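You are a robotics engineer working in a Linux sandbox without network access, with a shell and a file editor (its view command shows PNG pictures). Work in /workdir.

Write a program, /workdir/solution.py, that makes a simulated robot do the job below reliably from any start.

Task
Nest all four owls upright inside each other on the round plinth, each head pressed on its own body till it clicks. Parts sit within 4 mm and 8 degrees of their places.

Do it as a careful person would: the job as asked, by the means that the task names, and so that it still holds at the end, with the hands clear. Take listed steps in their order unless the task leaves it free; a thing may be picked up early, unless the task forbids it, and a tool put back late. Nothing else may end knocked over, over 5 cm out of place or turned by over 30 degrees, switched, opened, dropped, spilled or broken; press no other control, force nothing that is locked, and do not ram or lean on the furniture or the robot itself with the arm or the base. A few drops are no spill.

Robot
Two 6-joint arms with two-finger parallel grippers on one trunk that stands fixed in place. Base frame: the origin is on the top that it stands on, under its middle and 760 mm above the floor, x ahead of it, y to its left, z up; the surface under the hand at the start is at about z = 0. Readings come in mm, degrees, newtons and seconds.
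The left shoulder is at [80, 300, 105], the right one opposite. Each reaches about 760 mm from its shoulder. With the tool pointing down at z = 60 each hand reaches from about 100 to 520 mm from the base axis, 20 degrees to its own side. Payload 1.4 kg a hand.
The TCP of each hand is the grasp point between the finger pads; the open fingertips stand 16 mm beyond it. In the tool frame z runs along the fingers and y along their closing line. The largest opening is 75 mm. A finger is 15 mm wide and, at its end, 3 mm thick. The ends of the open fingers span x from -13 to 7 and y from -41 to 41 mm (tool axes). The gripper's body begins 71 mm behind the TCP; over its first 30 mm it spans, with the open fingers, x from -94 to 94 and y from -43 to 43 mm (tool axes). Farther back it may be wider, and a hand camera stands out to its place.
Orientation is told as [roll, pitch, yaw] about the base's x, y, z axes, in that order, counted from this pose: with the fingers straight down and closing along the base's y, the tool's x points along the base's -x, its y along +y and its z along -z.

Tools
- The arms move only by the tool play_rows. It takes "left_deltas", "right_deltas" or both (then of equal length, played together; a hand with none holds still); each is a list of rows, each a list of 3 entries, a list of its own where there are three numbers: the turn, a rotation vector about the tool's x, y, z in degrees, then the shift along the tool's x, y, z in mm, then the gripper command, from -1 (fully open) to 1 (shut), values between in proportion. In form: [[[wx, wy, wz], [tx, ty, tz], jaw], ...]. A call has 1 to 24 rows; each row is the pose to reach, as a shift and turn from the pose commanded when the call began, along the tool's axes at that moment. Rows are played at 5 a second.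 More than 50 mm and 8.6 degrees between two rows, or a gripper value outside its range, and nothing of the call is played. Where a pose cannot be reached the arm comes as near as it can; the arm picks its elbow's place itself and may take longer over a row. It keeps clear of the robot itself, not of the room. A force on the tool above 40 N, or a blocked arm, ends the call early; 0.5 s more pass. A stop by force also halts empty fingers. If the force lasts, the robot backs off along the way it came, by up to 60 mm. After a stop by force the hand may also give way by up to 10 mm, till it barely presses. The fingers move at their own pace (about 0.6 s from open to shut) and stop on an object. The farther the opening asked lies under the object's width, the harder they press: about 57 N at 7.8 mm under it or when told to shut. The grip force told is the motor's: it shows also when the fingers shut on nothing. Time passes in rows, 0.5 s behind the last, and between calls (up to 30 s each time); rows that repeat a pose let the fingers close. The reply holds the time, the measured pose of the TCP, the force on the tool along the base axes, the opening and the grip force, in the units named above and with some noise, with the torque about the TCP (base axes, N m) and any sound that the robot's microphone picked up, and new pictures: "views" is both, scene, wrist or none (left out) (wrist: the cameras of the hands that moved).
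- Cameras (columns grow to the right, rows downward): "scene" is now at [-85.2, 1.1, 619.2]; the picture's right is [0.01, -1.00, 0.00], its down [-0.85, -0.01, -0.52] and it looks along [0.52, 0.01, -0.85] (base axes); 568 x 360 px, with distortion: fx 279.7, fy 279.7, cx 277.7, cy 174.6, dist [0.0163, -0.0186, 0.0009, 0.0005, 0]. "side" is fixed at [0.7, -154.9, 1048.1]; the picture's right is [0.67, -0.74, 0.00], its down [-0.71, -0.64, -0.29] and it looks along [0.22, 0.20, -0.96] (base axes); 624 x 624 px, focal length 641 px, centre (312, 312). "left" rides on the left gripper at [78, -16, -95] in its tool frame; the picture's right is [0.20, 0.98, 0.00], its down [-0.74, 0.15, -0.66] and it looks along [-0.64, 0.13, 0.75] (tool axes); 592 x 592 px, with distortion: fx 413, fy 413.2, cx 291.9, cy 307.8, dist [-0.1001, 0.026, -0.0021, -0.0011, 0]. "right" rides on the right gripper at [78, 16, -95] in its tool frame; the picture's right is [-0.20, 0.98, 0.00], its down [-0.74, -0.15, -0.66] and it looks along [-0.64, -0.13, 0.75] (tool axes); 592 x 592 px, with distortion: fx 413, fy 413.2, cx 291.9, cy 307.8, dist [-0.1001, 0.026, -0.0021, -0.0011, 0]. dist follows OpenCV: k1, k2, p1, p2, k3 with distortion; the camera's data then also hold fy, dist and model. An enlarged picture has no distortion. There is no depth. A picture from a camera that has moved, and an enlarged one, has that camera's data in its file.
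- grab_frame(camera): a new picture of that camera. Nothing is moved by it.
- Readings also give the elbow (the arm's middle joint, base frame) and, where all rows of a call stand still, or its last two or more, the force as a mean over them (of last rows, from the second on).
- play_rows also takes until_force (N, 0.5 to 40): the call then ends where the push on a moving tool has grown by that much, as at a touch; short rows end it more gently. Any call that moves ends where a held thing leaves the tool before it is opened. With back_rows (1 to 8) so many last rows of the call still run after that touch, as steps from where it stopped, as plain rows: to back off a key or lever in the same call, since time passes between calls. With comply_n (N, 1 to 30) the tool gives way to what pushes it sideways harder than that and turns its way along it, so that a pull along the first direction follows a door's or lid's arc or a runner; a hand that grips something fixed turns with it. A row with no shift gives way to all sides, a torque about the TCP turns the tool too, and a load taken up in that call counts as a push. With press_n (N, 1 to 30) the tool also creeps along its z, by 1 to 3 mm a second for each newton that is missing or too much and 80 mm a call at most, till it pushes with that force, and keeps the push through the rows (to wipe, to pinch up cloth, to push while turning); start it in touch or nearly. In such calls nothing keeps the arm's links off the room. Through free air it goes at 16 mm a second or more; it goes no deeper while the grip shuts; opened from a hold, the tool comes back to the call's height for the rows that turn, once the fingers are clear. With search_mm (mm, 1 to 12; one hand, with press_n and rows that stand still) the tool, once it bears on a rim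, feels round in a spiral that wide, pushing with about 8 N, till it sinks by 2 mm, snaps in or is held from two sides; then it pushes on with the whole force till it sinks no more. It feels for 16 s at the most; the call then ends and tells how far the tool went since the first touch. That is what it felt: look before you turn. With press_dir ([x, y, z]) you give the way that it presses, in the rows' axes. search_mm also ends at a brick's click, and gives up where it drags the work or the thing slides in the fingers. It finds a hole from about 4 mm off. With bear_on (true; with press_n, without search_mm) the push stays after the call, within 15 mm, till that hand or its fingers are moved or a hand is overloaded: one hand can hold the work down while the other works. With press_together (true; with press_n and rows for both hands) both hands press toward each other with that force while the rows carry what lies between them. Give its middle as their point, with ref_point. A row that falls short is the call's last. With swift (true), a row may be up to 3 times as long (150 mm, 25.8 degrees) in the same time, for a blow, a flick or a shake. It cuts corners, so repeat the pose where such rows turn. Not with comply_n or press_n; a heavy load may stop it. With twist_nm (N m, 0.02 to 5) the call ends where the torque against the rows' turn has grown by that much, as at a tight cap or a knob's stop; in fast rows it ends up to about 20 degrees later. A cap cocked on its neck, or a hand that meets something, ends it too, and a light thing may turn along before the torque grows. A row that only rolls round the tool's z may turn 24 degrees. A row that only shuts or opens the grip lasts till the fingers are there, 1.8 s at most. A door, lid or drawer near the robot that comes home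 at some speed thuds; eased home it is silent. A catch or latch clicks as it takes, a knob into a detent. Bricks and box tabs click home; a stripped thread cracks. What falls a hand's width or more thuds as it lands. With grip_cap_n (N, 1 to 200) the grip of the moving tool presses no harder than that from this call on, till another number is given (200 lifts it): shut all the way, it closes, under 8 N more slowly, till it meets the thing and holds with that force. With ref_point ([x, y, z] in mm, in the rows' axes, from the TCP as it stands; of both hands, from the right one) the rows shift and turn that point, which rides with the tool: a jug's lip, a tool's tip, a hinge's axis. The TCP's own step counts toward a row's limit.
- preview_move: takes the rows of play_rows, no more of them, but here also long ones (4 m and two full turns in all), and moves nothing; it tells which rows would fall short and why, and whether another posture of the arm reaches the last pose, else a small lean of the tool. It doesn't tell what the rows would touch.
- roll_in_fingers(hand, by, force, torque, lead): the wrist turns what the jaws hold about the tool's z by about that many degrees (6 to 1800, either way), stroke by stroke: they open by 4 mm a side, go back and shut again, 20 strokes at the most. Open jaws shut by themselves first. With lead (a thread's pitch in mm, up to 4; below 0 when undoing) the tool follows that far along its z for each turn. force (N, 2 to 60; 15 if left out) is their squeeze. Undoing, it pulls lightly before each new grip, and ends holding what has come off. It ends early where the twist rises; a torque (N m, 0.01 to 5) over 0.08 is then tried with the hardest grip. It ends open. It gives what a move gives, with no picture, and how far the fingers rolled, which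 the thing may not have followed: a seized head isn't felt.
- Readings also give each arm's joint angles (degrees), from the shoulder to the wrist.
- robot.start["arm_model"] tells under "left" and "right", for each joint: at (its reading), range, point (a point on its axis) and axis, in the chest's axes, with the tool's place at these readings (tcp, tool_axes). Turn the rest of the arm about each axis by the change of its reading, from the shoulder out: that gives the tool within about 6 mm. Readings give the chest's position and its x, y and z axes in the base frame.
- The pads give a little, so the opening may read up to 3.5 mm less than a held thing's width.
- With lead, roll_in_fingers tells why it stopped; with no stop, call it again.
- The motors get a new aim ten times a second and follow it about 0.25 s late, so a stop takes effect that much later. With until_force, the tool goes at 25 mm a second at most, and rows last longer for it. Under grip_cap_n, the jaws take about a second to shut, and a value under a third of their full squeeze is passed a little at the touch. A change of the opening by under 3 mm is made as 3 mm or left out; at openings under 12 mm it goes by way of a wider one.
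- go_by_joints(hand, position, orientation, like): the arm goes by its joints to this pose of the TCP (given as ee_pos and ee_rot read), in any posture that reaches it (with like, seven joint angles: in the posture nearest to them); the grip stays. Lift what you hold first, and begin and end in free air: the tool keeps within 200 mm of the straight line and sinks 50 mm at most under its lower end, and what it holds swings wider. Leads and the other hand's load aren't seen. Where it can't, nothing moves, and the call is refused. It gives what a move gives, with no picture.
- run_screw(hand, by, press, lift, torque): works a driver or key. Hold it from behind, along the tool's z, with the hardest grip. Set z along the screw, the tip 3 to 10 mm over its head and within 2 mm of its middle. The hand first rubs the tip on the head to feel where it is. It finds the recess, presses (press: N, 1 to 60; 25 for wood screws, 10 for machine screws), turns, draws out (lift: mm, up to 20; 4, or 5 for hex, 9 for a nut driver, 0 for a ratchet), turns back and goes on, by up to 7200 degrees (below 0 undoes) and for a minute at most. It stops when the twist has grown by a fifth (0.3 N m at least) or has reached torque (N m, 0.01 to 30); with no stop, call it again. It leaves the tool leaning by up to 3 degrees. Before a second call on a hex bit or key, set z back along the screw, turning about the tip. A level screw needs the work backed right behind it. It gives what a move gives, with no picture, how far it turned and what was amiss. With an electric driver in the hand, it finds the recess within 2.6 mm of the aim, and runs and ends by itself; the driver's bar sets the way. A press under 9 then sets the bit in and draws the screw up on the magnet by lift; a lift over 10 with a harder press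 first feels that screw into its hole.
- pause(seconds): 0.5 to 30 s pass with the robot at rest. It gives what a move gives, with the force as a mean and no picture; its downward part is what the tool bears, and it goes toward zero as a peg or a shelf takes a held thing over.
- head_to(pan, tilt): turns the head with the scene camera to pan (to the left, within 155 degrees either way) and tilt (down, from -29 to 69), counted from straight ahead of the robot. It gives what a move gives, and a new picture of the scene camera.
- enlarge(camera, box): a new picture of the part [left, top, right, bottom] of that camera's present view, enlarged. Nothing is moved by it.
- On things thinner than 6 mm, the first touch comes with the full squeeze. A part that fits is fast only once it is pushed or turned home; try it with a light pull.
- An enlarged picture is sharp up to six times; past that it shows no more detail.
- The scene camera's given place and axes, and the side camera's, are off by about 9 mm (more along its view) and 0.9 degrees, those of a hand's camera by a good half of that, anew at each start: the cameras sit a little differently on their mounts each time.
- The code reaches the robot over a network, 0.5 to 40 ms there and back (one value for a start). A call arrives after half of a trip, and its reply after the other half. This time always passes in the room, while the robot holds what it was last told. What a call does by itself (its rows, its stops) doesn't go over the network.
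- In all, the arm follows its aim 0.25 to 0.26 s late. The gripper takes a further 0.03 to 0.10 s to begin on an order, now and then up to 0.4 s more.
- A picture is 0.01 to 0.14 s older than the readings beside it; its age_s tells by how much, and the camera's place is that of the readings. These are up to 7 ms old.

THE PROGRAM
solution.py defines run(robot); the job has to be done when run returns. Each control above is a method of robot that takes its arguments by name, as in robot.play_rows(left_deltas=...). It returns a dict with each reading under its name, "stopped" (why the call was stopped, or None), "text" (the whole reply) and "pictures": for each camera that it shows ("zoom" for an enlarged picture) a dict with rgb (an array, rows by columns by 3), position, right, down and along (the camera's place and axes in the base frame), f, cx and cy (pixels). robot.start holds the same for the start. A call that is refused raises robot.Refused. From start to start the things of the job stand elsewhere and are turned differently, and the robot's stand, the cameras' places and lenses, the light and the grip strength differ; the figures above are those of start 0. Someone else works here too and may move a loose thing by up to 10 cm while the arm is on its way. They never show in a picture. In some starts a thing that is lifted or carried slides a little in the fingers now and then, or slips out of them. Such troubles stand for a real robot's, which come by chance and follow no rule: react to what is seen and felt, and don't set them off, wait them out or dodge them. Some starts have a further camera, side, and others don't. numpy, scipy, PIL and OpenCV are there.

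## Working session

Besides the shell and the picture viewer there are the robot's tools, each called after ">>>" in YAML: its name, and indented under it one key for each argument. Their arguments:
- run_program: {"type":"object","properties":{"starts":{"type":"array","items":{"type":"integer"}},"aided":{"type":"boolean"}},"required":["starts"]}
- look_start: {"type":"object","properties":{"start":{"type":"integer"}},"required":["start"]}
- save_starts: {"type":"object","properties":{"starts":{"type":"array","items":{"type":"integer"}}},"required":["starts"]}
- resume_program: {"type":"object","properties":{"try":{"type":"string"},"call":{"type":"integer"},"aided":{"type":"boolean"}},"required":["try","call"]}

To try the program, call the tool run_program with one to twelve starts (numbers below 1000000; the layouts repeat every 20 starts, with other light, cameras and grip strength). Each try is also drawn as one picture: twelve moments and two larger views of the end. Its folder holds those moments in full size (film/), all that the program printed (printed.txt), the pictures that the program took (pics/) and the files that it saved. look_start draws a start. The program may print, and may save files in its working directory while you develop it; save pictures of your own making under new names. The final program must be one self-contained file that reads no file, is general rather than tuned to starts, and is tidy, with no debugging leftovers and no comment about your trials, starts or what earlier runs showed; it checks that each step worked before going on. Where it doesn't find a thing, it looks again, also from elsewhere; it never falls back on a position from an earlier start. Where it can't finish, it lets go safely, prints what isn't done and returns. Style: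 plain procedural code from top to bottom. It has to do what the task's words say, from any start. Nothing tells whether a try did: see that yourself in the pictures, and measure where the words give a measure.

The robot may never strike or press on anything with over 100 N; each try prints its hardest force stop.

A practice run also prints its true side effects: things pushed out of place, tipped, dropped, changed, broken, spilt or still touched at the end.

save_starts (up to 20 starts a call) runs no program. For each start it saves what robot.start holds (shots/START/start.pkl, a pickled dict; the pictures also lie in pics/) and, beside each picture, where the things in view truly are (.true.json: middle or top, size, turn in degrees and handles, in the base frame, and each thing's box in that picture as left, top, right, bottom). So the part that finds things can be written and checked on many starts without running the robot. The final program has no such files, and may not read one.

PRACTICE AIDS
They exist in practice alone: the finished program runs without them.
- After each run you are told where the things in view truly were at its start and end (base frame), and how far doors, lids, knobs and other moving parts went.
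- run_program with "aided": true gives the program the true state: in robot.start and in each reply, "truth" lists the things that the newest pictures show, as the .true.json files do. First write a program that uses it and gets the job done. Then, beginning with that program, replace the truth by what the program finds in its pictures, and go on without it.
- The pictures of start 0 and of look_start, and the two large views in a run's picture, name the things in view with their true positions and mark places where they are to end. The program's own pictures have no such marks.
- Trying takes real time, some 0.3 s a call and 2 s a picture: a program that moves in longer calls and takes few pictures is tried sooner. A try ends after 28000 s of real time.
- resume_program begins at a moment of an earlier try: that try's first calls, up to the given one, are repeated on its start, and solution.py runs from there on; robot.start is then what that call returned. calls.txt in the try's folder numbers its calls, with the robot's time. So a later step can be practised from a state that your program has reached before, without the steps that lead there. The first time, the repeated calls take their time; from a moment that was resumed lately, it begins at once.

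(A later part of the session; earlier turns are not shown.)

```bash
sed -n 1421,1860p /workdir/solution.py
```

```text
    """
    tool = tool_pose(hand, angles)
    travel(cell, hand, above(hand, tool, carrying_level(cell)), pace=30)
    go_joints(cell, hand, above(hand, tool, 45), pace=18)
    for height in (30, 18, *range(13, -26, -5)):
        go_joints(cell, hand, above(hand, tool, height))
        if pose(cell, hand)[0][2] - tool_pose(hand, cell.aim[hand])[0][2] > 8 or blocked(cell, hand):
            break
    if pose(cell, hand)[0][2] > tool[0][2] + 25:
        raise Trouble('something is in the way of the %s hand' % hand)
    if flatten:
        set_fingers(cell, hand, 0, grip_cap_n=3)
        play(cell, hand, [above(hand, tool, height - 6)] * 3)
    let_go(cell, hand, 9)
    tool = pose(cell, hand)
    for height in (20, 50):
        go_joints(cell, hand, above(hand, tool, height), pace=15)


def let_go(cell, hand, gap):
    ease(cell, hand)
    set_fingers(cell, hand, min(75, max(opening(cell, hand), 2 * cell.holding.part.radius) + gap))
    cell.holding = None


def stop_over(cell, grip):
    """Put the part down the way that makes its next grip possible."""
    position, axes = grip.stopover
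    put = moved(grip.held, position, axes)
    let_down(cell, grip.hand, reach_for(grip.hand, position - surface_of(put)[:, 2].min() * UP, axes),
             put.part.kind == 'head' and 70 < angle(put.axis, UP) < 110)


# ---------------------------------------------------------------- nesting

def bodies_round(cell, part, base):
    """The nested bodies that take a part in, each where it was last seen to stand in its play."""
    bodies = [nested(body, base) for body in cell.in_nest if body.kind == 'body' and body.radius > part.radius]
    return [posed(body.part, body.centre + cell.play.get(body.part.name, 0), body.axis) for body in bodies]


def find_base(cell, view, base, slack, newest=None):
    """The plinth, or the large body past the newest part that stands out of it."""
    newest = newest or (cell.in_nest or [PLINTH])[-1]

    def refit(guess):
        points = surface_of(nested(newest, guess))
        points = points[(points - point_of(guess, guess.part.height - 5)) @ guess.axis > 0]
        return fit(behind(view, points) if newest.kind in ('head', 'baby') else view, guess)

    if newest is LARGE_HEAD:
        owl = fit(view, nested(LARGE_OWL, base))
        if owl.match < 0.75:
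            owl = best_of([owl, search(view, nested(LARGE_OWL, base), slack + 8)])
        if owl.match > 0.65 and angle(owl.axis, UP) < 14:
            return nested(base.part, owl)
    seen = refit(base)
    if seen.match < (0.75 if slack > 10 else 0.6):
        seen = best_of([seen, refit(search(view, base, slack + 8))])
    if seen.match < (0.8 if slack > 10 else 0.6):
        tilted = [posed(seen.part, seen.centre, seen.axis + 0.1 * spoke) for spoke in spokes_of(seen.axis)[::16]]
        seen = best_of([seen] + [refit(guess) for guess in tilted])
    if seen.match < np.interp(slack, [9, 25, 70], [0.35, 0.5, 0.65]) or angle(seen.axis, UP) > 15:
        raise NestLost('the %s is not where it was' % base.part.name)
    return seen


def still_held(view, carried):
    """The carried part in a picture. The farther it would have slid in the fingers, the better its fit has to be."""
    def credit(seen):
        return seen.match - min(length(seen.centre - carried.centre) / 40 + angle(seen.axis, carried.axis) / 80, 0.3)

    found = [fit(view, carried, (1,), freedom=0), fit(view, carried, (1.5, 1.2, 1), freedom=3), fit(view, carried)]
    return max(found + ([locate(view, carried, 10, 30)] if best_of(found).match < 0.6 else []), key=credit)


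def sight_nest(cell, hand, held, base, slack):
    """One picture of the carried part and the nest: the part in the tool's axes, and the nest."""
    carried = moved(held, *pose(cell, hand))
    view = look(cell, hand, [carried.centre, base.centre], slack + (52 if base.part is PLINTH else 42))
    base = find_base(cell, behind(view, surface_of(carried)), base, slack)
    view.bodies = bodies_round(cell, held.part, base)
    seen = still_held(view, carried)
    if seen.match < 0.35 or not holds(cell, hand, held.part):
        raise Trouble('the %s is no longer in the fingers' % held.part.name)
    return relative(seen, *pose(cell, hand)), base


def way_to(cell, hand, point, base, level, offset):
    """From a point of the tool to the nest's axis at a level. The nest stands upright, which corrects the readings."""
    position, axes = pose(cell, hand)
    here = position + axes @ point
    return here, swing(base.axis, UP) @ (point_of(base, level - base.part.seat) + offset - here)


def host_offset(cell, part):
    """How far the body that takes the part stands off the large body's axis."""
    bodies = [body for body in cell.in_nest if body.kind == 'body']
    host = next((body for body in bodies if body.colour == part.colour), bodies[-1] if bodies else PLINTH)
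    return cell.play.get(host.name, np.zeros(3))


def come_over_nest(cell, hand, held, closing):
    """Carry the part to where the nest shows past it. Returns the first sight of both."""
    base = nested(PLINTH if held.part in OUTERMOST else LARGE_BODY, cell.plinth)
    position, axes = nesting_pose(cell, held, closing)
    safe, foot = carrying_level(cell), point_of(moved(held, *pose(cell, hand)), 0)
    go_joints(cell, hand, raised(hand, cell.aim[hand], max(0, safe - foot[2])))
    height = safe - release_level(held)
    for back in (40 if base.part is PLINTH else 25, 65, 0):
        over = position + back * unit(square_to(axes[:, 0], UP)), axes
        if leeway(joint_angles(hand, *over)) < 1 or not can_pass(cell, hand, [above(hand, over, height)]):
            continue
        travel(cell, hand, above(hand, over, height), pace=30)
        for slack in (30, 70):
            try:
                held, base = sight_nest(cell, hand, held, base, slack)
            except NestLost:
                continue
            correct_head(cell, nested(PLINTH, base).centre - cell.plinth.centre)
            return held, base
    raise NestLost('the plinth is not where it was')


def put_in(cell, grip):
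    """Lower the held part into its place under the eye of the hand's camera, and let go."""
    hand, part = grip.hand, grip.held.part
    efforts = nesting_effort(cell, hand, grip.held)
    closing = next((HEADINGS[k] for k in np.argsort(efforts)[:8] if efforts[k] < np.inf
                    and can_come_down(cell, hand, nesting_pose(cell, grip.held, HEADINGS[k]), grip.margin / 2)), None)
    if closing is None:
        raise Trouble('the %s sits badly in the fingers' % part.name)
    offset, top = host_offset(cell, part), top_of(cell)
    held, base = come_over_nest(cell, hand, grip.held, closing)
    for _ in range(3):
        for height in (26, 14, 14, 14):
            if angle(held.axis, grip.held.axis) > 25:
                raise Trouble('the %s has turned in the fingers' % part.name)
            here, way = way_to(cell, hand, point_of(held, 0), base, release_level(held), offset)
            goal = reach_for(hand, *tool_for(at_foot(part, here + way, base.axis), held, closing))
            go_joints(cell, hand, raised(hand, goal, top + height - release_level(held)), pace=15)
            before = held, base
            held, base = sight_nest(cell, hand, held, base, 9)
            if max(angle(before[0].axis, held.axis), angle(before[1].axis, base.axis)) < 2:
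                break
        held, base, done = lower_in(cell, hand, held, base, offset)
        if done:
            let_go(cell, hand, 5 if part.radius < 20 else 9)      # fingers opened wider could wedge in the large body
            go_joints(cell, hand, raised(hand, joints(cell, hand), 45), pace=12)
            return
        go_joints(cell, hand, raised(hand, joints(cell, hand), 35), pace=10)
        held, base = sight_nest(cell, hand, held, base, 9)
    raise Trouble('the %s does not go in' % part.name)


def lower_in(cell, hand, held, base, offset):
    """Go down in stages, centring the foot before each. Returns the last sight and whether the part is down."""
    part, last = held.part, release_level(held)
    rim = base.part.seat + base.part.height
    levels = [level for level in (top_of(cell) - 4, rim + 9) if level > rim + 8 and part.kind == 'head'] + [rim + 3]
    levels += [last + 8] * int(last + 8 < rim - 4)
    for level in levels + [last]:
        for _ in range(1 if level == last else 4):
            here, way = way_to(cell, hand, point_of(held, 0), base, level, offset)
            miss = steer(cell, hand, point_of(held, 0), here + way, 0.5, 4 if level == last else 10)
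            held, base = sight_nest(cell, hand, held, base, 4)
            way = way_to(cell, hand, point_of(held, 0), base, level, offset)[1]
            if np.linalg.norm(way[:2]) < (0.8 if part.kind == 'head' or part.radius > 20 else 1.5):
                break
        tilt = angle(moved(held, *pose(cell, hand)).axis, base.axis)
        if np.linalg.norm(way[:2]) > 3.5 or way[2] < -5 or tilt > 7 + 0.25 * (level - last):
            return held, base, False
    return held, base, True


def facing_pose(hand, point, spot):
    """The most upright pose, as joint angles, that has a spot given in the tool's axes at a point."""
    poses = []
    for lean in range(11, 45, 3):
        for roll in (0, -40, 40, -80, 80):
            closing = turn(UP * np.radians(roll)) @ np.cross(UP, outward(hand, point))
            axes = tool_for(posed(PLINTH, point, UP), held_as(PLINTH, lean, 0), closing)[1]
            angles = joint_angles(hand, point - axes @ spot, axes)
            if leeway(angles) > 6 and own_room(hand, (point - axes @ spot, axes)) > 20:
                poses.append((lean + abs(roll) / 4, angles))
    if not poses:
        raise Trouble('the nest is out of reach')
    return min(poses, key=lambda pair: pair[0])[1]


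def nest_view(cell, hand, part, slack):
    """Go to where the hand's camera looks into the nest, which may hold this part by now, and return its view."""
    use(cell, hand)
    level = max(top_of(cell), part.seat + part.height)
    distance = level + 15
    spot = np.array([45 - 0.35 * distance, 0, distance])
    travel(cell, hand, facing_pose(hand, point_of(cell.plinth, 50), spot), pace=25)
    return look(cell, hand, [point_of(cell.plinth, 5), point_of(cell.plinth, level)], slack + 37)


def face_nest(cell, hand, part, slack):
    """A view into the nest, and what the part is to stand in."""
    view = nest_view(cell, hand, part, slack)
    if part is LARGE_BODY:
        body = search(view, nested(part, cell.plinth), slack, 30)
        base = find_base(cell, behind(view, surface_of(body)) if body.match > 0.4 else view, cell.plinth, slack)
    else:
        base = find_base(cell, view, nested(LARGE_BODY, cell.plinth), slack, part)
    if abs(point_of(base, -base.part.seat)[2]) > 25:
        raise NestLost('the %s is not at the height of the plinth' % base.part.name)
    correct_head(cell, nested(PLINTH, base).centre - cell.plinth.centre)
    return view, base


def inspect(cell, hand, part):
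    """Look into the nest. Returns what bears the part, the part as it shows there, and whether it is in its place."""
    try:
        view, base = face_nest(cell, hand, part, 25)
    except NestLost:
        face_nest(cell, hand, part, 70)
        view, base = face_nest(cell, hand, part, 25)
    if part is LARGE_BODY:
        seen = search(view, nested(part, base), 25, 30)
    else:
        cell.askew = off_seat(cell, view, base, cell.in_nest + [part])
        if cell.askew and cell.reseats < 4:
            raise Trouble('the large body stands askew')
        view = behind(view, surface_of(base)) if part is LARGE_HEAD else view
        view.bodies = bodies_round(cell, part, base)
        seen = fit(view, nested(part, base), (4, 3, 3, 2, 2, 1.2, 1), 2 if part.kind == 'body' else 3)
        if part.kind == 'head':
            tilted = fit(view, seen)
            seen = tilted if tilted.match > seen.match + 0.1 else seen
    seated = in_place(seen, base)
    if not seated and part is not LARGE_BODY:
        seen = best_of([seen, locate(view, nested(part, base), 35, 90)])
        seated = in_place(seen, base)
    if seated and part.kind != 'head':
        if part.kind == 'baby':
            view = behind(view, surface_of(seen)[surface_of(seen)[:, 2] > seen.centre[2] + 5])
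        view.bodies = [base]
        for body in (body for body in ORDER[1:3] if body in cell.in_nest + [part]):
            ring = fit(view, nested(body, base), (3, 3, 2, 2, 1.2, 1), 2)
            if ring.match > 0.5:
                cell.play[body.name] = ring.centre - nested(body, base).centre
    return base, seen, seated


def in_place(seen, base):
    part, off = seen.part, seen.centre - nested(seen.part, base).centre
    aside = 2.5 if part in OUTERMOST else 7 if part.kind == 'baby' else 5
    return (seen.match > 0.5 and length(square_to(off, base.axis)) < aside
            and abs(off @ base.axis) < (8 if part.kind in ('head', 'baby') else 4) and angle(seen.axis, base.axis) < 8)


def off_seat(cell, view, body, parts):
    """Whether the large body, with these parts in it, clearly does not stand in the plinth's hollow."""
    view = behind(view, *(surface_of(nested(part, body)) for part in parts))
    plinth = best_of([fit(view, nested(PLINTH, body)), search(view, cell.plinth, 35)])
    return min(body.match, plinth.match) > 0.55 and not in_place(body, plinth)


def reseat(cell, parts):
    """If the large body stands askew on the plinth, lift it with these parts in it and set it down straight."""
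    cell.askew, cell.reseats = False, cell.reseats + 1
    view = nest_view(cell, 'left' if cell.plinth.centre[1] > 0 else 'right', parts[-1], 35)
    body = search(view, nested(LARGE_OWL if LARGE_HEAD in parts else LARGE_BODY, cell.plinth), 35, 30)
    if angle(body.axis, UP) > 35 or not off_seat(cell, view, body, parts):
        return
    known, cell.in_nest = cell.in_nest, parts
    try:
        grip = take(cell, body)
        cell.in_nest, cell.play = [], {}
        put_in(cell, grip)
    finally:
        cell.in_nest = known
    lift(cell, grip.hand, 160)


def press(cell, hand, head, base):
    """Press the head down with the shut fingertips, harder and harder, till it clicks."""
    part = head.part
    crown = point_of(head, part.height - 0.9 * part.radius) + base.axis * 0.9 * part.radius
    offset = crown - point_of(base, part.seat + part.height - base.part.seat)
    set_fingers(cell, hand, 0, grip_cap_n=GRIP_FORCE)
    for height in (22, 9):
        here, way = way_to(cell, hand, FINGERTIP, base, part.seat + part.height, offset)
        go_joints(cell, hand, raised(hand, facing_pose(hand, here + way, FINGERTIP), height), pace=15)
        view = look(cell, hand, [base.centre, here + way], 42)
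        base = find_base(cell, view, base, 4, part)
    here, way = way_to(cell, hand, FINGERTIP, base, part.seat + part.height + 2.5, offset)
    miss = steer(cell, hand, FINGERTIP, here + way, 0.8)
    lower_by_shoulder(cell, hand, FINGERTIP, 2 - miss[2])
    start = joints(cell, hand)
    lead = np.degrees(np.degrees(-jacobian(hand, start, FINGERTIP)[2]) / STIFFNESS)
    for force in range(5, PRESS_FORCE + 1, 3):
        heard = cell.clicked
        go_joints(cell, hand, start + lead * force + STICKS * [0, 1, 1, 0, 0, 0], pace=10)
        slip = pose(cell, hand)[0] - tool_pose(hand, start)[0]
        if heard or np.linalg.norm(slip[:2]) > 9:
            break
    go_joints(cell, hand, start, pace=10)
    go_joints(cell, hand, raised(hand, start, 35), pace=12)


# ---------------------------------------------------------------- the job

def lookout(heading, roll):
    """Joint angles that hold a hand high over the table."""
    return np.array([heading, -15, 95, 86, 90, roll], float)


def check_camera(cell, hand):
    """Where the fingers have not shown clearly, measure the hand's camera again over other ground."""
    for heading, roll in ((45, 0), (45, 60), (10, -60)):
        if cell.cameras[hand].match < 0.8:
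            use(cell, hand)
            travel(cell, hand, lookout(heading, roll))
            picture = cell.robot.grab_frame(camera=hand)['pictures'][hand]
            cell.cameras[hand] = best_of([cell.cameras[hand], mounted_camera(cell, hand, picture)])


def find_loose(cell, part, misses):
    """Look for the part on the table with the head. After a miss, also to the sides and with the other cameras;
    after two, a poorer likeness will do."""
    widely, least = misses > 0, 0.62 if misses < 2 else 0.45
    for hand in SIDE:
        park(cell, hand)
    looks = [('scene', 25), ('scene', -25)] * widely + [('scene', 0)]
    for name, pan in looks + [('side', 0)] * (widely and 'side' in cell.robot.start['pictures']):
        reply = cell.robot.head_to(pan=pan, tilt=58) if name == 'scene' else cell.robot.grab_frame(camera=name)
        cell.cameras[name] = make_view(reply['pictures'][name], table_colour(reply['pictures'][name]))
        cell.cameras[name].position += cell.head_error * (name == 'scene')
        thing = survey(cell, part, name, least)
        if thing:
            return thing
    for hand in SIDE if widely else ():
        use(cell, hand)
        for heading, roll in ((0, 90), (35, 90), (70, 90), (35, 0), (35, -90), (0, -90)):
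            travel(cell, hand, lookout(heading, roll))
            thing = survey(cell, part, hand, least)
            if thing:
                return thing
    return None


def recover(cell):
    """Put back what is still held, and clear the hands."""
    for attempt in range(3):
        try:
            if cell.holding:
                hand, taken_at = cell.holding.hand, cell.holding.taken_at
                lifted = pose(cell, hand)[0][2] > tool_pose(hand, taken_at)[0][2] + 5
                if lifted and holds(cell, hand, cell.holding.part) and attempt == 0:
                    lift(cell, hand, carrying_level(cell) + 30)
                    let_down(cell, hand, taken_at)
                else:
                    let_go(cell, hand, 5)
            for hand in SIDE:
                park(cell, hand)
            return
        except cell.faults as trouble:
            print('while clearing the hands: %s' % trouble)


def make_sure(cell, part, swap):
    """Inspect the part in the nest, and press it home if it is a head, with the nearer hand or else the other.

    Returns whether it is done, and where it shows.
    """
    busy = [hand for hand in SIDE if hand not in cell.parked and SIDE[hand] * cell.plinth.centre[1] > -35]
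    hand = busy[0] if busy else 'left' if (cell.plinth.centre[1] > 0) != swap else 'right'
    base, seen, seated = inspect(cell, hand, part)
    for _ in range(3):
        if part.kind == 'head' and seated and not cell.clicked:
            press(cell, hand, seen, base)
            base, seen, seated = inspect(cell, hand, part)
    if part.kind == 'head' and seated and not cell.clicked:
        raise Trouble('it has not clicked')
    return seated or part.kind == 'head' and cell.clicked, seen if seen.match > 0.5 else None


def nest_part(cell, part):
    """Bring one part into its place, looking anew after each thing that goes wrong. Returns whether it is there."""
    thing, put, swap, misses = None, False, False, 0
    cell.clicked, cell.tried, cell.reseats = False, [], 0
    for _ in range(16):
        try:
            if thing is None and (cell.nest_lost or not put):
                thing = find_loose(cell, part, misses)
                misses += 1
            if cell.askew and cell.in_nest and cell.reseats < 4:
                reseat(cell, cell.in_nest + [part] * (put and not thing))
            if thing:
                misses = 0
                grip, thing, put = take(cell, thing), None, False
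                if grip.stopover:
                    stop_over(cell, grip)
                    cell.tried.pop()
                    continue
                put_in(cell, grip)
                put = True
            if cell.plinth is None:
                raise NestLost('the plinth is not to be seen')
            done, thing = make_sure(cell, part, swap)
            if done:
                return True
            put = False
            print('%s: it is not in its place' % part.name)
        except cell.faults as trouble:
            print('%s: %s' % (part.name, trouble))
            if isinstance(trouble, NestLost):
                cell.nest_lost = cell.askew = True
            thing, swap = None, put and not swap
            recover(cell)
        if misses > 2:
            break
    return False


def run(robot):
    cell = begin(robot)
    for hand in SIDE:
        try:
            check_camera(cell, hand)
        except cell.faults as trouble:
            print('while measuring the %s camera: %s' % (hand, trouble))
    for part in ORDER:
        if not nest_part(cell, part):
            break
        cell.in_nest.append(part)
    recover(cell)
    left = [part.name for part in ORDER if part not in cell.in_nest] + ['seating on the plinth'] * bool(cell.askew)
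    print('Not done: ' + ', '.join(left) if left else 'All four owls are nested, and each head has clicked.')
```

>>> run_program:
  starts: [200,201,202,203,204,205,206,207,208,209]

```text
start 200: the program ran to its end; ended at 386 s after 464 calls; force stops 0; side effects: none; picture: runs/035_start200/film.png
truly, at the start (base frame, mm): large owl body middle [348.0, -235.0, 32.0], turned -105.0 degrees; medium owl body middle [228.0, -101.0, 28.0], turned 88.0 degrees; small owl body middle [326.0, -101.0, 24.0], turned 38.0 degrees; baby owl middle [280.0, -195.0, 30.0], turned 149.0 degrees; large owl head middle [257.0, 287.0, 34.0], turned -105.0 degrees; medium owl head middle [282.0, 110.0, 26.0], turned -64.0 degrees; small owl head middle [202.0, 154.0, 25.0], turned -10.0 degrees; milk jug middle [445.0, 405.0, 50.0], turned -170.0 degrees; owl body board middle [300.0, -185.0, 4.0], turned -90.0 degrees; teapot lid middle [599.0, 283.0, 129.0], turned 110.0 degrees; leaflet middle [585.0, -210.0, 133.0], turned -90.0 degrees; teapot middle [600.0, 280.0, 59.0], turned 110.0 degrees; owl head board middle [223.0, 213.0, 4.0], turned -83.0 degrees; poetry book middle [350.0, -510.0, 33.0], turned 85.0 degrees; travel book middle [350.0, -510.0, 12.0], turned 98.0 degrees; sugar bowl lid middle [530.0, 80.0, 76.0], turned 90.0 degrees
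truly, at the end (base frame, mm): large owl body middle [300.0, 11.0, 37.0], turned -75.0 degrees; medium owl body middle [300.0, 11.0, 37.0], turned 91.0 degrees; small owl body middle [300.0, 11.0, 37.0], turned 57.0 degrees; baby owl middle [299.0, 12.0, 47.0], turned 179.0 degrees; large owl head middle [300.0, 11.0, 84.0], turned -150.0 degrees; medium owl head middle [300.0, 11.0, 75.0], turned -78.0 degrees; small owl head middle [300.0, 11.0, 66.0], turned -6.0 degrees; kettle lid middle [534.0, 546.0, 215.0], turned to -0.0 degrees (shut 0.0, open 82.0); water jug middle [290.0, 620.0, 105.0], turned 110.0 degrees; poetry book middle [350.0, -510.0, 33.0], turned 85.0 degrees; milk jug middle [445.0, 405.0, 50.0], turned -170.0 degrees; travel book middle [350.0, -510.0, 12.0], turned 98.0 degrees; kettle middle [507.0, 553.0, 114.0], turned 165.0 degrees; owl head board middle [223.0, 213.0, 4.0], turned -83.0 degrees; teapot lid middle [599.0, 283.0, 129.0], turned 110.0 degrees; owl body board middle [300.0, -185.0, 4.0], turned -90.0 degrees
truly, parts that move: kettle lid turns from 0 (shut) to 82 (open) degrees: -0 at the start, -0 to -0 on the way, -0 at the end
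All four owls are nested, and each head has clicked.

start 201: the program ran to its end; ended at 717 s after 698 calls; force stops 0; side effects: none; picture: runs/035_start201/film.png
truly, at the start (base frame, mm): large owl body middle [385.0, -252.0, 30.0], turned 170.0 degrees; medium owl body middle [299.0, -147.0, 28.0], turned -16.0 degrees; small owl body middle [240.0, -259.0, 24.0], turned -30.0 degrees; baby owl middle [240.0, -321.0, 30.0], turned 90.0 degrees; large owl head middle [236.0, 245.0, 35.0], turned -122.0 degrees; medium owl head middle [189.0, 86.0, 27.0], turned 87.0 degrees; small owl head middle [235.0, 150.0, 25.0], turned -87.0 degrees; milk jug middle [445.0, 355.0, 50.0], turned -170.0 degrees; owl body board middle [300.0, -235.0, 4.0], turned -90.0 degrees; leaflet middle [586.0, -270.0, 133.0], turned -89.0 degrees; teapot lid middle [599.0, 233.0, 129.0], turned 110.0 degrees; teapot middle [600.0, 230.0, 59.0], turned 110.0 degrees; owl head board middle [235.0, 156.0, 4.0], turned -87.0 degrees; kettle middle [507.0, 503.0, 114.0], turned 165.0 degrees; kettle lid middle [534.0, 496.0, 215.0], turned to -0.0 degrees (shut 0.0, open 82.0); kettle base middle [537.0, 495.0, 12.0], turned 165.0 degrees
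truly, at the end (base frame, mm): large owl body middle [301.0, -40.0, 37.0], turned -106.0 degrees; medium owl body middle [300.0, -40.0, 37.0], turned -4.0 degrees; small owl body middle [301.0, -40.0, 37.0], turned -53.0 degrees; baby owl middle [301.0, -39.0, 47.0], turned 165.0 degrees; large owl head middle [301.0, -40.0, 84.0], turned 164.0 degrees; medium owl head middle [300.0, -40.0, 75.0], turned 101.0 degrees; small owl head middle [301.0, -40.0, 66.0], turned -120.0 degrees; water jug middle [290.0, 570.0, 105.0], turned 110.0 degrees; kettle lid middle [534.0, 496.0, 215.0], turned to -0.0 degrees (shut 0.0, open 82.0); poetry book middle [350.0, -560.0, 33.0], turned 85.0 degrees; travel book middle [350.0, -560.0, 12.0], turned 98.0 degrees; milk jug middle [445.0, 355.0, 50.0], turned -170.0 degrees; kettle middle [507.0, 503.0, 114.0], turned 165.0 degrees; owl body board middle [300.0, -235.0, 4.0], turned -90.0 degrees; leaflet middle [586.0, -270.0, 133.0], turned -89.0 degrees; kettle switch middle [509.0, 603.0, 38.0], turned to 0.0 degrees (shut 0.0, open 14.0)
truly, parts that move: kettle lid turns from 0 (shut) to 82 (open) degrees: -0 at the start, -0 to -0 on the way, -0 at the end; kettle switch turns from 0 (shut) to 14 (open) degrees: 0 at the start, 0 to 0 on the way, 0 at the end
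large body: the right arm stopped: stopped in row 5 (right hand): the held thing left the tool; the commanded pose is now the measured one
large body: it is not in its place
large body: the large body is not where it was
large body: it is not in its place
All four owls are nested, and each head has clicked.

start 202: the program ran to its end; ended at 460 s after 550 calls; force stops 0; side effects: none; picture: runs/035_start202/film.png
truly, at the start (base frame, mm): large owl body middle [288.0, -382.0, 32.0], turned 159.0 degrees; medium owl body middle [222.0, -306.0, 28.0], turned 91.0 degrees; small owl body middle [324.0, -242.0, 24.0], turned 10.0 degrees; baby owl middle [209.0, -359.0, 30.0], turned -97.0 degrees; large owl head middle [155.0, 238.0, 31.0], turned 142.0 degrees; medium owl head middle [205.0, 18.0, 30.0], turned 144.0 degrees; small owl head middle [169.0, 142.0, 25.0], turned 12.0 degrees; milk jug middle [395.0, 305.0, 50.0], turned -170.0 degrees; leaflet middle [544.0, -309.0, 133.0], turned -89.0 degrees; kettle middle [457.0, 453.0, 114.0], turned 165.0 degrees; owl body board middle [259.0, -314.0, 4.0], turned -97.0 degrees; teapot lid middle [549.0, 183.0, 129.0], turned 110.0 degrees; kettle lid middle [484.0, 446.0, 215.0], turned to -0.0 degrees (shut 0.0, open 82.0); kettle base middle [487.0, 445.0, 12.0], turned 165.0 degrees; teapot middle [550.0, 180.0, 59.0], turned 110.0 degrees; water jug middle [240.0, 520.0, 105.0], turned 110.0 degrees
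truly, at the end (base frame, mm): large owl body middle [250.0, -90.0, 37.0], turned -139.0 degrees; medium owl body middle [250.0, -90.0, 37.0], turned 92.0 degrees; small owl body middle [251.0, -90.0, 37.0], turned 40.0 degrees; baby owl middle [251.0, -90.0, 47.0], turned 25.0 degrees; large owl head middle [250.0, -90.0, 84.0], turned 69.0 degrees; medium owl head middle [250.0, -90.0, 75.0], turned 145.0 degrees; small owl head middle [251.0, -90.0, 66.0], turned -14.0 degrees; kettle lid middle [484.0, 446.0, 215.0], turned to -0.0 degrees (shut 0.0, open 82.0); water jug middle [240.0, 520.0, 105.0], turned 110.0 degrees; kettle middle [457.0, 453.0, 114.0], turned 165.0 degrees; milk jug middle [395.0, 305.0, 50.0], turned -170.0 degrees; owl body board middle [259.0, -314.0, 4.0], turned -97.0 degrees; poetry book middle [300.0, -610.0, 33.0], turned 85.0 degrees; travel book middle [300.0, -610.0, 12.0], turned 98.0 degrees; kettle switch middle [459.0, 553.0, 38.0], turned to 0.0 degrees (shut 0.0, open 14.0); leaflet middle [544.0, -309.0, 133.0], turned -89.0 degrees
truly, parts that move: kettle lid turns from 0 (shut) to 82 (open) degrees: -0 at the start, -0 to -0 on the way, -0 at the end; kettle switch turns from 0 (shut) to 14 (open) degrees: 0 at the start, 0 to 0 on the way, 0 at the end
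All four owls are nested, and each head has clicked.

start 203: the program ran to its end; ended at 459 s after 392 calls; force stops 0; side effects: none; picture: runs/035_start203/film.png
truly, at the start (base frame, mm): large owl body middle [318.0, -263.0, 32.0], turned -21.0 degrees; medium owl body middle [221.0, -150.0, 28.0], turned -111.0 degrees; small owl body middle [325.0, -187.0, 24.0], turned 84.0 degrees; baby owl middle [130.0, -215.0, 12.0], turned -70.0 degrees; large owl head middle [187.0, 240.0, 35.0], turned -90.0 degrees; medium owl head middle [187.0, 87.0, 30.0], turned -90.0 degrees; small owl head middle [201.0, 176.0, 25.0], turned -99.0 degrees; milk jug middle [395.0, 355.0, 50.0], turned -170.0 degrees; leaflet middle [554.0, -252.0, 133.0], turned -93.0 degrees; teapot lid middle [549.0, 233.0, 129.0], turned 110.0 degrees; teapot middle [550.0, 230.0, 59.0], turned 110.0 degrees; owl body board middle [256.0, -225.0, 4.0], turned -84.0 degrees; kettle middle [457.0, 503.0, 114.0], turned 165.0 degrees; kettle lid middle [484.0, 496.0, 215.0], turned to -0.0 degrees (shut 0.0, open 82.0); kettle base middle [487.0, 495.0, 12.0], turned 165.0 degrees; owl head board middle [187.0, 165.0, 4.0], turned -90.0 degrees
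truly, at the end (base frame, mm): large owl body middle [250.0, -40.0, 37.0], turned 39.0 degrees; medium owl body middle [250.0, -41.0, 37.0], turned -95.0 degrees; small owl body middle [251.0, -40.0, 37.0], turned 110.0 degrees; baby owl middle [252.0, -39.0, 53.0], turned 74.0 degrees; large owl head middle [187.0, 240.0, 35.0], turned -90.0 degrees; medium owl head middle [187.0, 87.0, 30.0], turned -90.0 degrees; small owl head middle [201.0, 176.0, 25.0], turned -99.0 degrees; kettle lid middle [484.0, 496.0, 215.0], turned to -0.0 degrees (shut 0.0, open 82.0); water jug middle [240.0, 570.0, 105.0], turned 110.0 degrees; kettle middle [457.0, 503.0, 114.0], turned 165.0 degrees; milk jug middle [395.0, 355.0, 50.0], turned -170.0 degrees; poetry book middle [300.0, -560.0, 33.0], turned 85.0 degrees; travel book middle [300.0, -560.0, 12.0], turned 98.0 degrees; owl body board middle [256.0, -225.0, 4.0], turned -84.0 degrees; teapot lid middle [549.0, 233.0, 129.0], turned 110.0 degrees; kettle switch middle [459.0, 603.0, 38.0], turned to 0.0 degrees (shut 0.0, open 14.0)
truly, parts that move: kettle lid turns from 0 (shut) to 82 (open) degrees: -0 at the start, -0 to -0 on the way, -0 at the end; kettle switch turns from 0 (shut) to 14 (open) degrees: 0 at the start, 0 to 0 on the way, 0 at the end
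baby: it is not in its place
baby: no grip reaches the baby
baby: it is not in its place
baby: no grip reaches the baby
baby: it is not in its place
baby: no grip reaches the baby
baby: it is not in its place
baby: no grip reaches the baby
baby: it is not in its place
baby: no grip reaches the baby
baby: it is not in its place
baby: no grip reaches the baby
baby: it is not in its place
baby: no grip reaches the baby
Not done: baby, small head, medium head, large head

start 204: the program ran to its end; ended at 523 s after 619 calls; force stops 0; side effects: none; picture: runs/035_start204/film.png
truly, at the start (base frame, mm): large owl body middle [204.0, -392.0, 29.0], turned -12.0 degrees; medium owl body middle [209.0, -221.0, 28.0], turned 89.0 degrees; small owl body middle [304.0, -274.0, 24.0], turned 104.0 degrees; baby owl middle [203.0, -291.0, 30.0], turned -93.0 degrees; large owl head middle [142.0, 207.0, 32.0], turned 9.0 degrees; medium owl head middle [213.0, 37.0, 30.0], turned 116.0 degrees; small owl head middle [187.0, 109.0, 25.0], turned -90.0 degrees; milk jug middle [395.0, 305.0, 50.0], turned -170.0 degrees; leaflet middle [527.0, -295.0, 133.0], turned -93.0 degrees; kettle middle [457.0, 453.0, 114.0], turned 165.0 degrees; owl body board middle [262.0, -282.0, 4.0], turned -90.0 degrees; teapot lid middle [549.0, 183.0, 129.0], turned 110.0 degrees; kettle lid middle [484.0, 446.0, 215.0], turned to -0.0 degrees (shut 0.0, open 82.0); kettle base middle [487.0, 445.0, 12.0], turned 165.0 degrees; teapot middle [550.0, 180.0, 59.0], turned 110.0 degrees; water jug middle [240.0, 520.0, 105.0], turned 110.0 degrees
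truly, at the end (base frame, mm): large owl body middle [249.0, -90.0, 37.0], turned 93.0 degrees; medium owl body middle [249.0, -90.0, 37.0], turned 135.0 degrees; small owl body middle [250.0, -90.0, 37.0], turned 150.0 degrees; baby owl middle [250.0, -89.0, 47.0], turned -65.0 degrees; large owl head middle [249.0, -90.0, 84.0], turned -36.0 degrees; medium owl head middle [249.0, -90.0, 75.0], turned 113.0 degrees; small owl head middle [250.0, -90.0, 66.0], turned -91.0 degrees; kettle lid middle [484.0, 446.0, 215.0], turned to -0.0 degrees (shut 0.0, open 82.0); water jug middle [240.0, 520.0, 105.0], turned 110.0 degrees; kettle middle [457.0, 453.0, 114.0], turned 165.0 degrees; milk jug middle [395.0, 305.0, 50.0], turned -170.0 degrees; poetry book middle [300.0, -610.0, 33.0], turned 85.0 degrees; kettle switch middle [459.0, 553.0, 38.0], turned to 0.0 degrees (shut 0.0, open 14.0); owl body board middle [262.0, -282.0, 4.0], turned -90.0 degrees; travel book middle [300.0, -610.0, 12.0], turned 98.0 degrees; kettle base middle [487.0, 445.0, 12.0], turned 165.0 degrees
truly, parts that move: kettle lid turns from 0 (shut) to 82 (open) degrees: -0 at the start, -0 to -0 on the way, -0 at the end; kettle switch turns from 0 (shut) to 14 (open) degrees: 0 at the start, 0 to 0 on the way, 0 at the end
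baby: the baby is not where it was
large head: the fingers do not get round the large head
All four owls are nested, and each head has clicked.

start 205: the program ran to its end; ended at 416 s after 471 calls; force stops 0; side effects: none; picture: runs/035_start205/film.png
truly, at the start (base frame, mm): large owl body middle [329.0, -316.0, 32.0], turned 113.0 degrees; medium owl body middle [238.0, -216.0, 28.0], turned 85.0 degrees; small owl body middle [356.0, -213.0, 24.0], turned -113.0 degrees; baby owl middle [249.0, -312.0, 30.0], turned -23.0 degrees; large owl head middle [250.0, 267.0, 35.0], turned 38.0 degrees; medium owl head middle [249.0, 100.0, 30.0], turned 76.0 degrees; small owl head middle [227.0, 173.0, 25.0], turned 47.0 degrees; milk jug middle [445.0, 355.0, 50.0], turned -170.0 degrees; owl body board middle [303.0, -222.0, 4.0], turned -90.0 degrees; leaflet middle [594.0, -251.0, 133.0], turned -85.0 degrees; teapot lid middle [599.0, 233.0, 129.0], turned 110.0 degrees; teapot middle [600.0, 230.0, 59.0], turned 110.0 degrees; owl head board middle [239.0, 167.0, 4.0], turned -91.0 degrees; kettle middle [507.0, 503.0, 114.0], turned 165.0 degrees; kettle base middle [537.0, 495.0, 12.0], turned 165.0 degrees; poetry book middle [350.0, -560.0, 33.0], turned 85.0 degrees
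truly, at the end (base frame, mm): large owl body middle [301.0, -39.0, 37.0], turned 158.0 degrees; medium owl body middle [301.0, -39.0, 37.0], turned 132.0 degrees; small owl body middle [301.0, -39.0, 37.0], turned -50.0 degrees; baby owl middle [302.0, -39.0, 47.0], turned 37.0 degrees; large owl head middle [301.0, -39.0, 84.0], turned -25.0 degrees; medium owl head middle [301.0, -39.0, 75.0], turned 71.0 degrees; small owl head middle [301.0, -39.0, 66.0], turned 18.0 degrees; water jug middle [290.0, 570.0, 105.0], turned 110.0 degrees; kettle lid middle [534.0, 496.0, 215.0], turned to -0.0 degrees (shut 0.0, open 82.0); milk jug middle [445.0, 355.0, 50.0], turned -170.0 degrees; poetry book middle [350.0, -560.0, 33.0], turned 85.0 degrees; kettle middle [507.0, 503.0, 114.0], turned 165.0 degrees; travel book middle [350.0, -560.0, 12.0], turned 98.0 degrees; owl body board middle [303.0, -222.0, 4.0], turned -90.0 degrees; kettle switch middle [509.0, 603.0, 38.0], turned to 0.0 degrees (shut 0.0, open 14.0); owl head board middle [239.0, 167.0, 4.0], turned -91.0 degrees
truly, parts that move: kettle lid turns from 0 (shut) to 82 (open) degrees: -0 at the start, -0 to -0 on the way, -0 at the end; kettle switch turns from 0 (shut) to 14 (open) degrees: 0 at the start, 0 to 0 on the way, 0 at the end
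small body: the small body is not where it was
All four owls are nested, and each head has clicked.

start 206: the program ran to its end; ended at 410 s after 478 calls; force stops 0; side effects: none; picture: runs/035_start206/film.png
truly, at the start (base frame, mm): large owl body middle [380.0, -316.0, 32.0], turned 24.0 degrees; medium owl body middle [246.0, -203.0, 28.0], turned 146.0 degrees; small owl body middle [308.0, -126.0, 19.0], turned -17.0 degrees; baby owl middle [264.0, -319.0, 30.0], turned -134.0 degrees; large owl head middle [276.0, 255.0, 33.0], turned 159.0 degrees; medium owl head middle [250.0, 49.0, 28.0], turned -148.0 degrees; small owl head middle [231.0, 159.0, 25.0], turned -91.0 degrees; milk jug middle [445.0, 355.0, 50.0], turned -170.0 degrees; owl body board middle [309.0, -236.0, 4.0], turned -92.0 degrees; leaflet middle [585.0, -265.0, 133.0], turned -88.0 degrees; teapot lid middle [599.0, 233.0, 129.0], turned 110.0 degrees; teapot middle [600.0, 230.0, 59.0], turned 110.0 degrees; kettle middle [507.0, 503.0, 114.0], turned 165.0 degrees; owl head board middle [231.0, 165.0, 4.0], turned -91.0 degrees; kettle lid middle [534.0, 496.0, 215.0], turned to -0.0 degrees (shut 0.0, open 82.0); kettle base middle [537.0, 495.0, 12.0], turned 165.0 degrees
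truly, at the end (base frame, mm): large owl body middle [300.0, -39.0, 37.0], turned 70.0 degrees; medium owl body middle [300.0, -40.0, 37.0], turned 164.0 degrees; small owl body middle [300.0, -40.0, 37.0], turned -51.0 degrees; baby owl middle [302.0, -40.0, 47.0], turned -40.0 degrees; large owl head middle [300.0, -39.0, 84.0], turned 100.0 degrees; medium owl head middle [300.0, -40.0, 75.0], turned -146.0 degrees; small owl head middle [300.0, -40.0, 66.0], turned -114.0 degrees; water jug middle [290.0, 570.0, 105.0], turned 110.0 degrees; kettle lid middle [534.0, 496.0, 215.0], turned to -0.0 degrees (shut 0.0, open 82.0); poetry book middle [350.0, -560.0, 33.0], turned 85.0 degrees; milk jug middle [445.0, 355.0, 50.0], turned -170.0 degrees; kettle middle [507.0, 503.0, 114.0], turned 165.0 degrees; travel book middle [350.0, -560.0, 12.0], turned 98.0 degrees; owl body board middle [309.0, -236.0, 4.0], turned -92.0 degrees; kettle switch middle [509.0, 603.0, 38.0], turned to 0.0 degrees (shut 0.0, open 14.0); leaflet middle [585.0, -265.0, 133.0], turned -88.0 degrees
truly, parts that move: kettle lid turns from 0 (shut) to 82 (open) degrees: -0 at the start, -0 to -0 on the way, -0 at the end; kettle switch turns from 0 (shut) to 14 (open) degrees: 0 at the start, 0 to 0 on the way, 0 at the end
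All four owls are nested, and each head has clicked.

start 207: the program ran to its end; ended at 415 s after 486 calls; force stops 0; side effects: none; picture: runs/035_start207/film.png
truly, at the start (base frame, mm): large owl body middle [343.0, -313.0, 32.0], turned 154.0 degrees; medium owl body middle [272.0, -171.0, 28.0], turned -23.0 degrees; small owl body middle [367.0, -126.0, 20.0], turned -143.0 degrees; baby owl middle [235.0, -316.0, 30.0], turned 6.0 degrees; large owl head middle [206.0, 232.0, 35.0], turned -170.0 degrees; medium owl head middle [190.0, 78.0, 27.0], turned -41.0 degrees; small owl head middle [261.0, 153.0, 25.0], turned -56.0 degrees; milk jug middle [445.0, 355.0, 50.0], turned -170.0 degrees; owl body board middle [300.0, -235.0, 4.0], turned -90.0 degrees; teapot lid middle [599.0, 233.0, 129.0], turned 110.0 degrees; leaflet middle [618.0, -263.0, 133.0], turned -99.0 degrees; teapot middle [600.0, 230.0, 59.0], turned 110.0 degrees; owl head board middle [237.0, 165.0, 4.0], turned -90.0 degrees; kettle middle [507.0, 503.0, 114.0], turned 165.0 degrees; kettle base middle [537.0, 495.0, 12.0], turned 165.0 degrees; water jug middle [290.0, 570.0, 105.0], turned 110.0 degrees
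truly, at the end (base frame, mm): large owl body middle [300.0, -41.0, 37.0], turned -159.0 degrees; medium owl body middle [300.0, -41.0, 37.0], turned -34.0 degrees; small owl body middle [299.0, -41.0, 37.0], turned -148.0 degrees; baby owl middle [300.0, -41.0, 47.0], turned 83.0 degrees; large owl head middle [300.0, -41.0, 84.0], turned 101.0 degrees; medium owl head middle [300.0, -41.0, 75.0], turned 22.0 degrees; small owl head middle [299.0, -41.0, 66.0], turned -105.0 degrees; water jug middle [290.0, 570.0, 105.0], turned 110.0 degrees; kettle lid middle [534.0, 496.0, 215.0], turned to -0.0 degrees (shut 0.0, open 82.0); poetry book middle [350.0, -560.0, 33.0], turned 85.0 degrees; milk jug middle [445.0, 355.0, 50.0], turned -170.0 degrees; travel book middle [350.0, -560.0, 12.0], turned 98.0 degrees; kettle middle [507.0, 503.0, 114.0], turned 165.0 degrees; owl body board middle [300.0, -235.0, 4.0], turned -90.0 degrees; owl head board middle [237.0, 165.0, 4.0], turned -90.0 degrees; kettle switch middle [509.0, 603.0, 38.0], turned to 0.0 degrees (shut 0.0, open 14.0)
truly, parts that move: kettle lid turns from 0 (shut) to 82 (open) degrees: -0 at the start, -0 to -0 on the way, -0 at the end; kettle switch turns from 0 (shut) to 14 (open) degrees: 0 at the start, 0 to 0 on the way, 0 at the end
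All four owls are nested, and each head has clicked.

start 208: the program ran to its end; ended at 509 s after 549 calls; force stops 0; side effects: none; picture: runs/035_start208/film.png
truly, at the start (base frame, mm): large owl body middle [333.0, -385.0, 30.0], turned -33.0 degrees; medium owl body middle [155.0, -230.0, 26.0], turned -68.0 degrees; small owl body middle [278.0, -257.0, 24.0], turned 41.0 degrees; baby owl middle [207.0, -377.0, 30.0], turned -42.0 degrees; large owl head middle [211.0, 192.0, 35.0], turned -113.0 degrees; medium owl head middle [187.0, 37.0, 30.0], turned -90.0 degrees; small owl head middle [167.0, 118.0, 25.0], turned 82.0 degrees; milk jug middle [395.0, 305.0, 50.0], turned -170.0 degrees; leaflet middle [530.0, -318.0, 133.0], turned -90.0 degrees; kettle middle [457.0, 453.0, 114.0], turned 165.0 degrees; owl body board middle [250.0, -285.0, 4.0], turned -90.0 degrees; teapot lid middle [549.0, 183.0, 129.0], turned 110.0 degrees; kettle lid middle [484.0, 446.0, 215.0], turned to -0.0 degrees (shut 0.0, open 82.0); kettle base middle [487.0, 445.0, 12.0], turned 165.0 degrees; teapot middle [550.0, 180.0, 59.0], turned 110.0 degrees; water jug middle [240.0, 520.0, 105.0], turned 110.0 degrees
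truly, at the end (base frame, mm): large owl body middle [250.0, -90.0, 37.0], turned 25.0 degrees; medium owl body middle [250.0, -90.0, 37.0], turned 48.0 degrees; small owl body middle [249.0, -91.0, 37.0], turned 73.0 degrees; baby owl middle [249.0, -89.0, 47.0], turned 66.0 degrees; large owl head middle [250.0, -90.0, 84.0], turned -159.0 degrees; medium owl head middle [250.0, -90.0, 75.0], turned -89.0 degrees; small owl head middle [249.0, -91.0, 66.0], turned 65.0 degrees; kettle lid middle [484.0, 446.0, 215.0], turned to -0.0 degrees (shut 0.0, open 82.0); water jug middle [240.0, 520.0, 105.0], turned 110.0 degrees; kettle middle [457.0, 453.0, 114.0], turned 165.0 degrees; owl body board middle [250.0, -285.0, 4.0], turned -90.0 degrees; poetry book middle [300.0, -610.0, 33.0], turned 85.0 degrees; milk jug middle [395.0, 305.0, 50.0], turned -170.0 degrees; leaflet middle [530.0, -318.0, 133.0], turned -90.0 degrees; travel book middle [300.0, -610.0, 12.0], turned 98.0 degrees; kettle switch middle [459.0, 553.0, 38.0], turned to 0.0 degrees (shut 0.0, open 14.0)
truly, parts that move: kettle lid turns from 0 (shut) to 82 (open) degrees: -0 at the start, -0 to -0 on the way, -0 at the end; kettle switch turns from 0 (shut) to 14 (open) degrees: 0 at the start, 0 to 0 on the way, 0 at the end
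medium body: it is not in its place
medium body: the medium body is not where it was
All four owls are nested, and each head has clicked.

start 209: the program ran to its end; ended at 495 s after 551 calls; force stops 0; side effects: none; picture: runs/035_start209/film.png
truly, at the start (base frame, mm): large owl body middle [318.0, -315.0, 32.0], turned 88.0 degrees; medium owl body middle [301.0, -150.0, 28.0], turned -14.0 degrees; small owl body middle [330.0, -234.0, 24.0], turned 92.0 degrees; baby owl middle [410.0, -222.0, 12.0], turned -94.0 degrees; large owl head middle [261.0, 286.0, 32.0], turned -80.0 degrees; medium owl head middle [245.0, 44.0, 27.0], turned 89.0 degrees; small owl head middle [214.0, 192.0, 25.0], turned -58.0 degrees; milk jug middle [445.0, 355.0, 50.0], turned -170.0 degrees; owl body board middle [300.0, -235.0, 4.0], turned -90.0 degrees; leaflet middle [582.0, -283.0, 133.0], turned -89.0 degrees; teapot lid middle [599.0, 233.0, 129.0], turned 110.0 degrees; teapot middle [600.0, 230.0, 59.0], turned 110.0 degrees; kettle middle [507.0, 503.0, 114.0], turned 165.0 degrees; owl head board middle [230.0, 166.0, 4.0], turned -95.0 degrees; kettle base middle [537.0, 495.0, 12.0], turned 165.0 degrees; poetry book middle [350.0, -560.0, 33.0], turned 85.0 degrees
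truly, at the end (base frame, mm): large owl body middle [300.0, -40.0, 37.0], turned 133.0 degrees; medium owl body middle [300.0, -39.0, 37.0], turned 3.0 degrees; small owl body middle [300.0, -39.0, 37.0], turned 84.0 degrees; baby owl middle [301.0, -38.0, 47.0], turned 0.0 degrees; large owl head middle [300.0, -40.0, 84.0], turned -156.0 degrees; medium owl head middle [300.0, -40.0, 75.0], turned 89.0 degrees; small owl head middle [300.0, -39.0, 66.0], turned -103.0 degrees; water jug middle [290.0, 570.0, 105.0], turned 110.0 degrees; kettle lid middle [534.0, 496.0, 215.0], turned to -0.0 degrees (shut 0.0, open 82.0); milk jug middle [445.0, 355.0, 50.0], turned -170.0 degrees; poetry book middle [350.0, -560.0, 33.0], turned 85.0 degrees; kettle middle [507.0, 503.0, 114.0], turned 165.0 degrees; travel book middle [350.0, -560.0, 12.0], turned 98.0 degrees; owl body board middle [300.0, -235.0, 4.0], turned -90.0 degrees; kettle switch middle [509.0, 603.0, 38.0], turned to 0.0 degrees (shut 0.0, open 14.0); owl head board middle [230.0, 166.0, 4.0], turned -94.0 degrees
truly, parts that move: kettle lid turns from 0 (shut) to 82 (open) degrees: -0 at the start, -0 to -0 on the way, -0 at the end; kettle switch turns from 0 (shut) to 14 (open) degrees: 0 at the start, 0 to 0 on the way, 0 at the end
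small body: the small body is not where it was
All four owls are nested, and each head has clicked.
```

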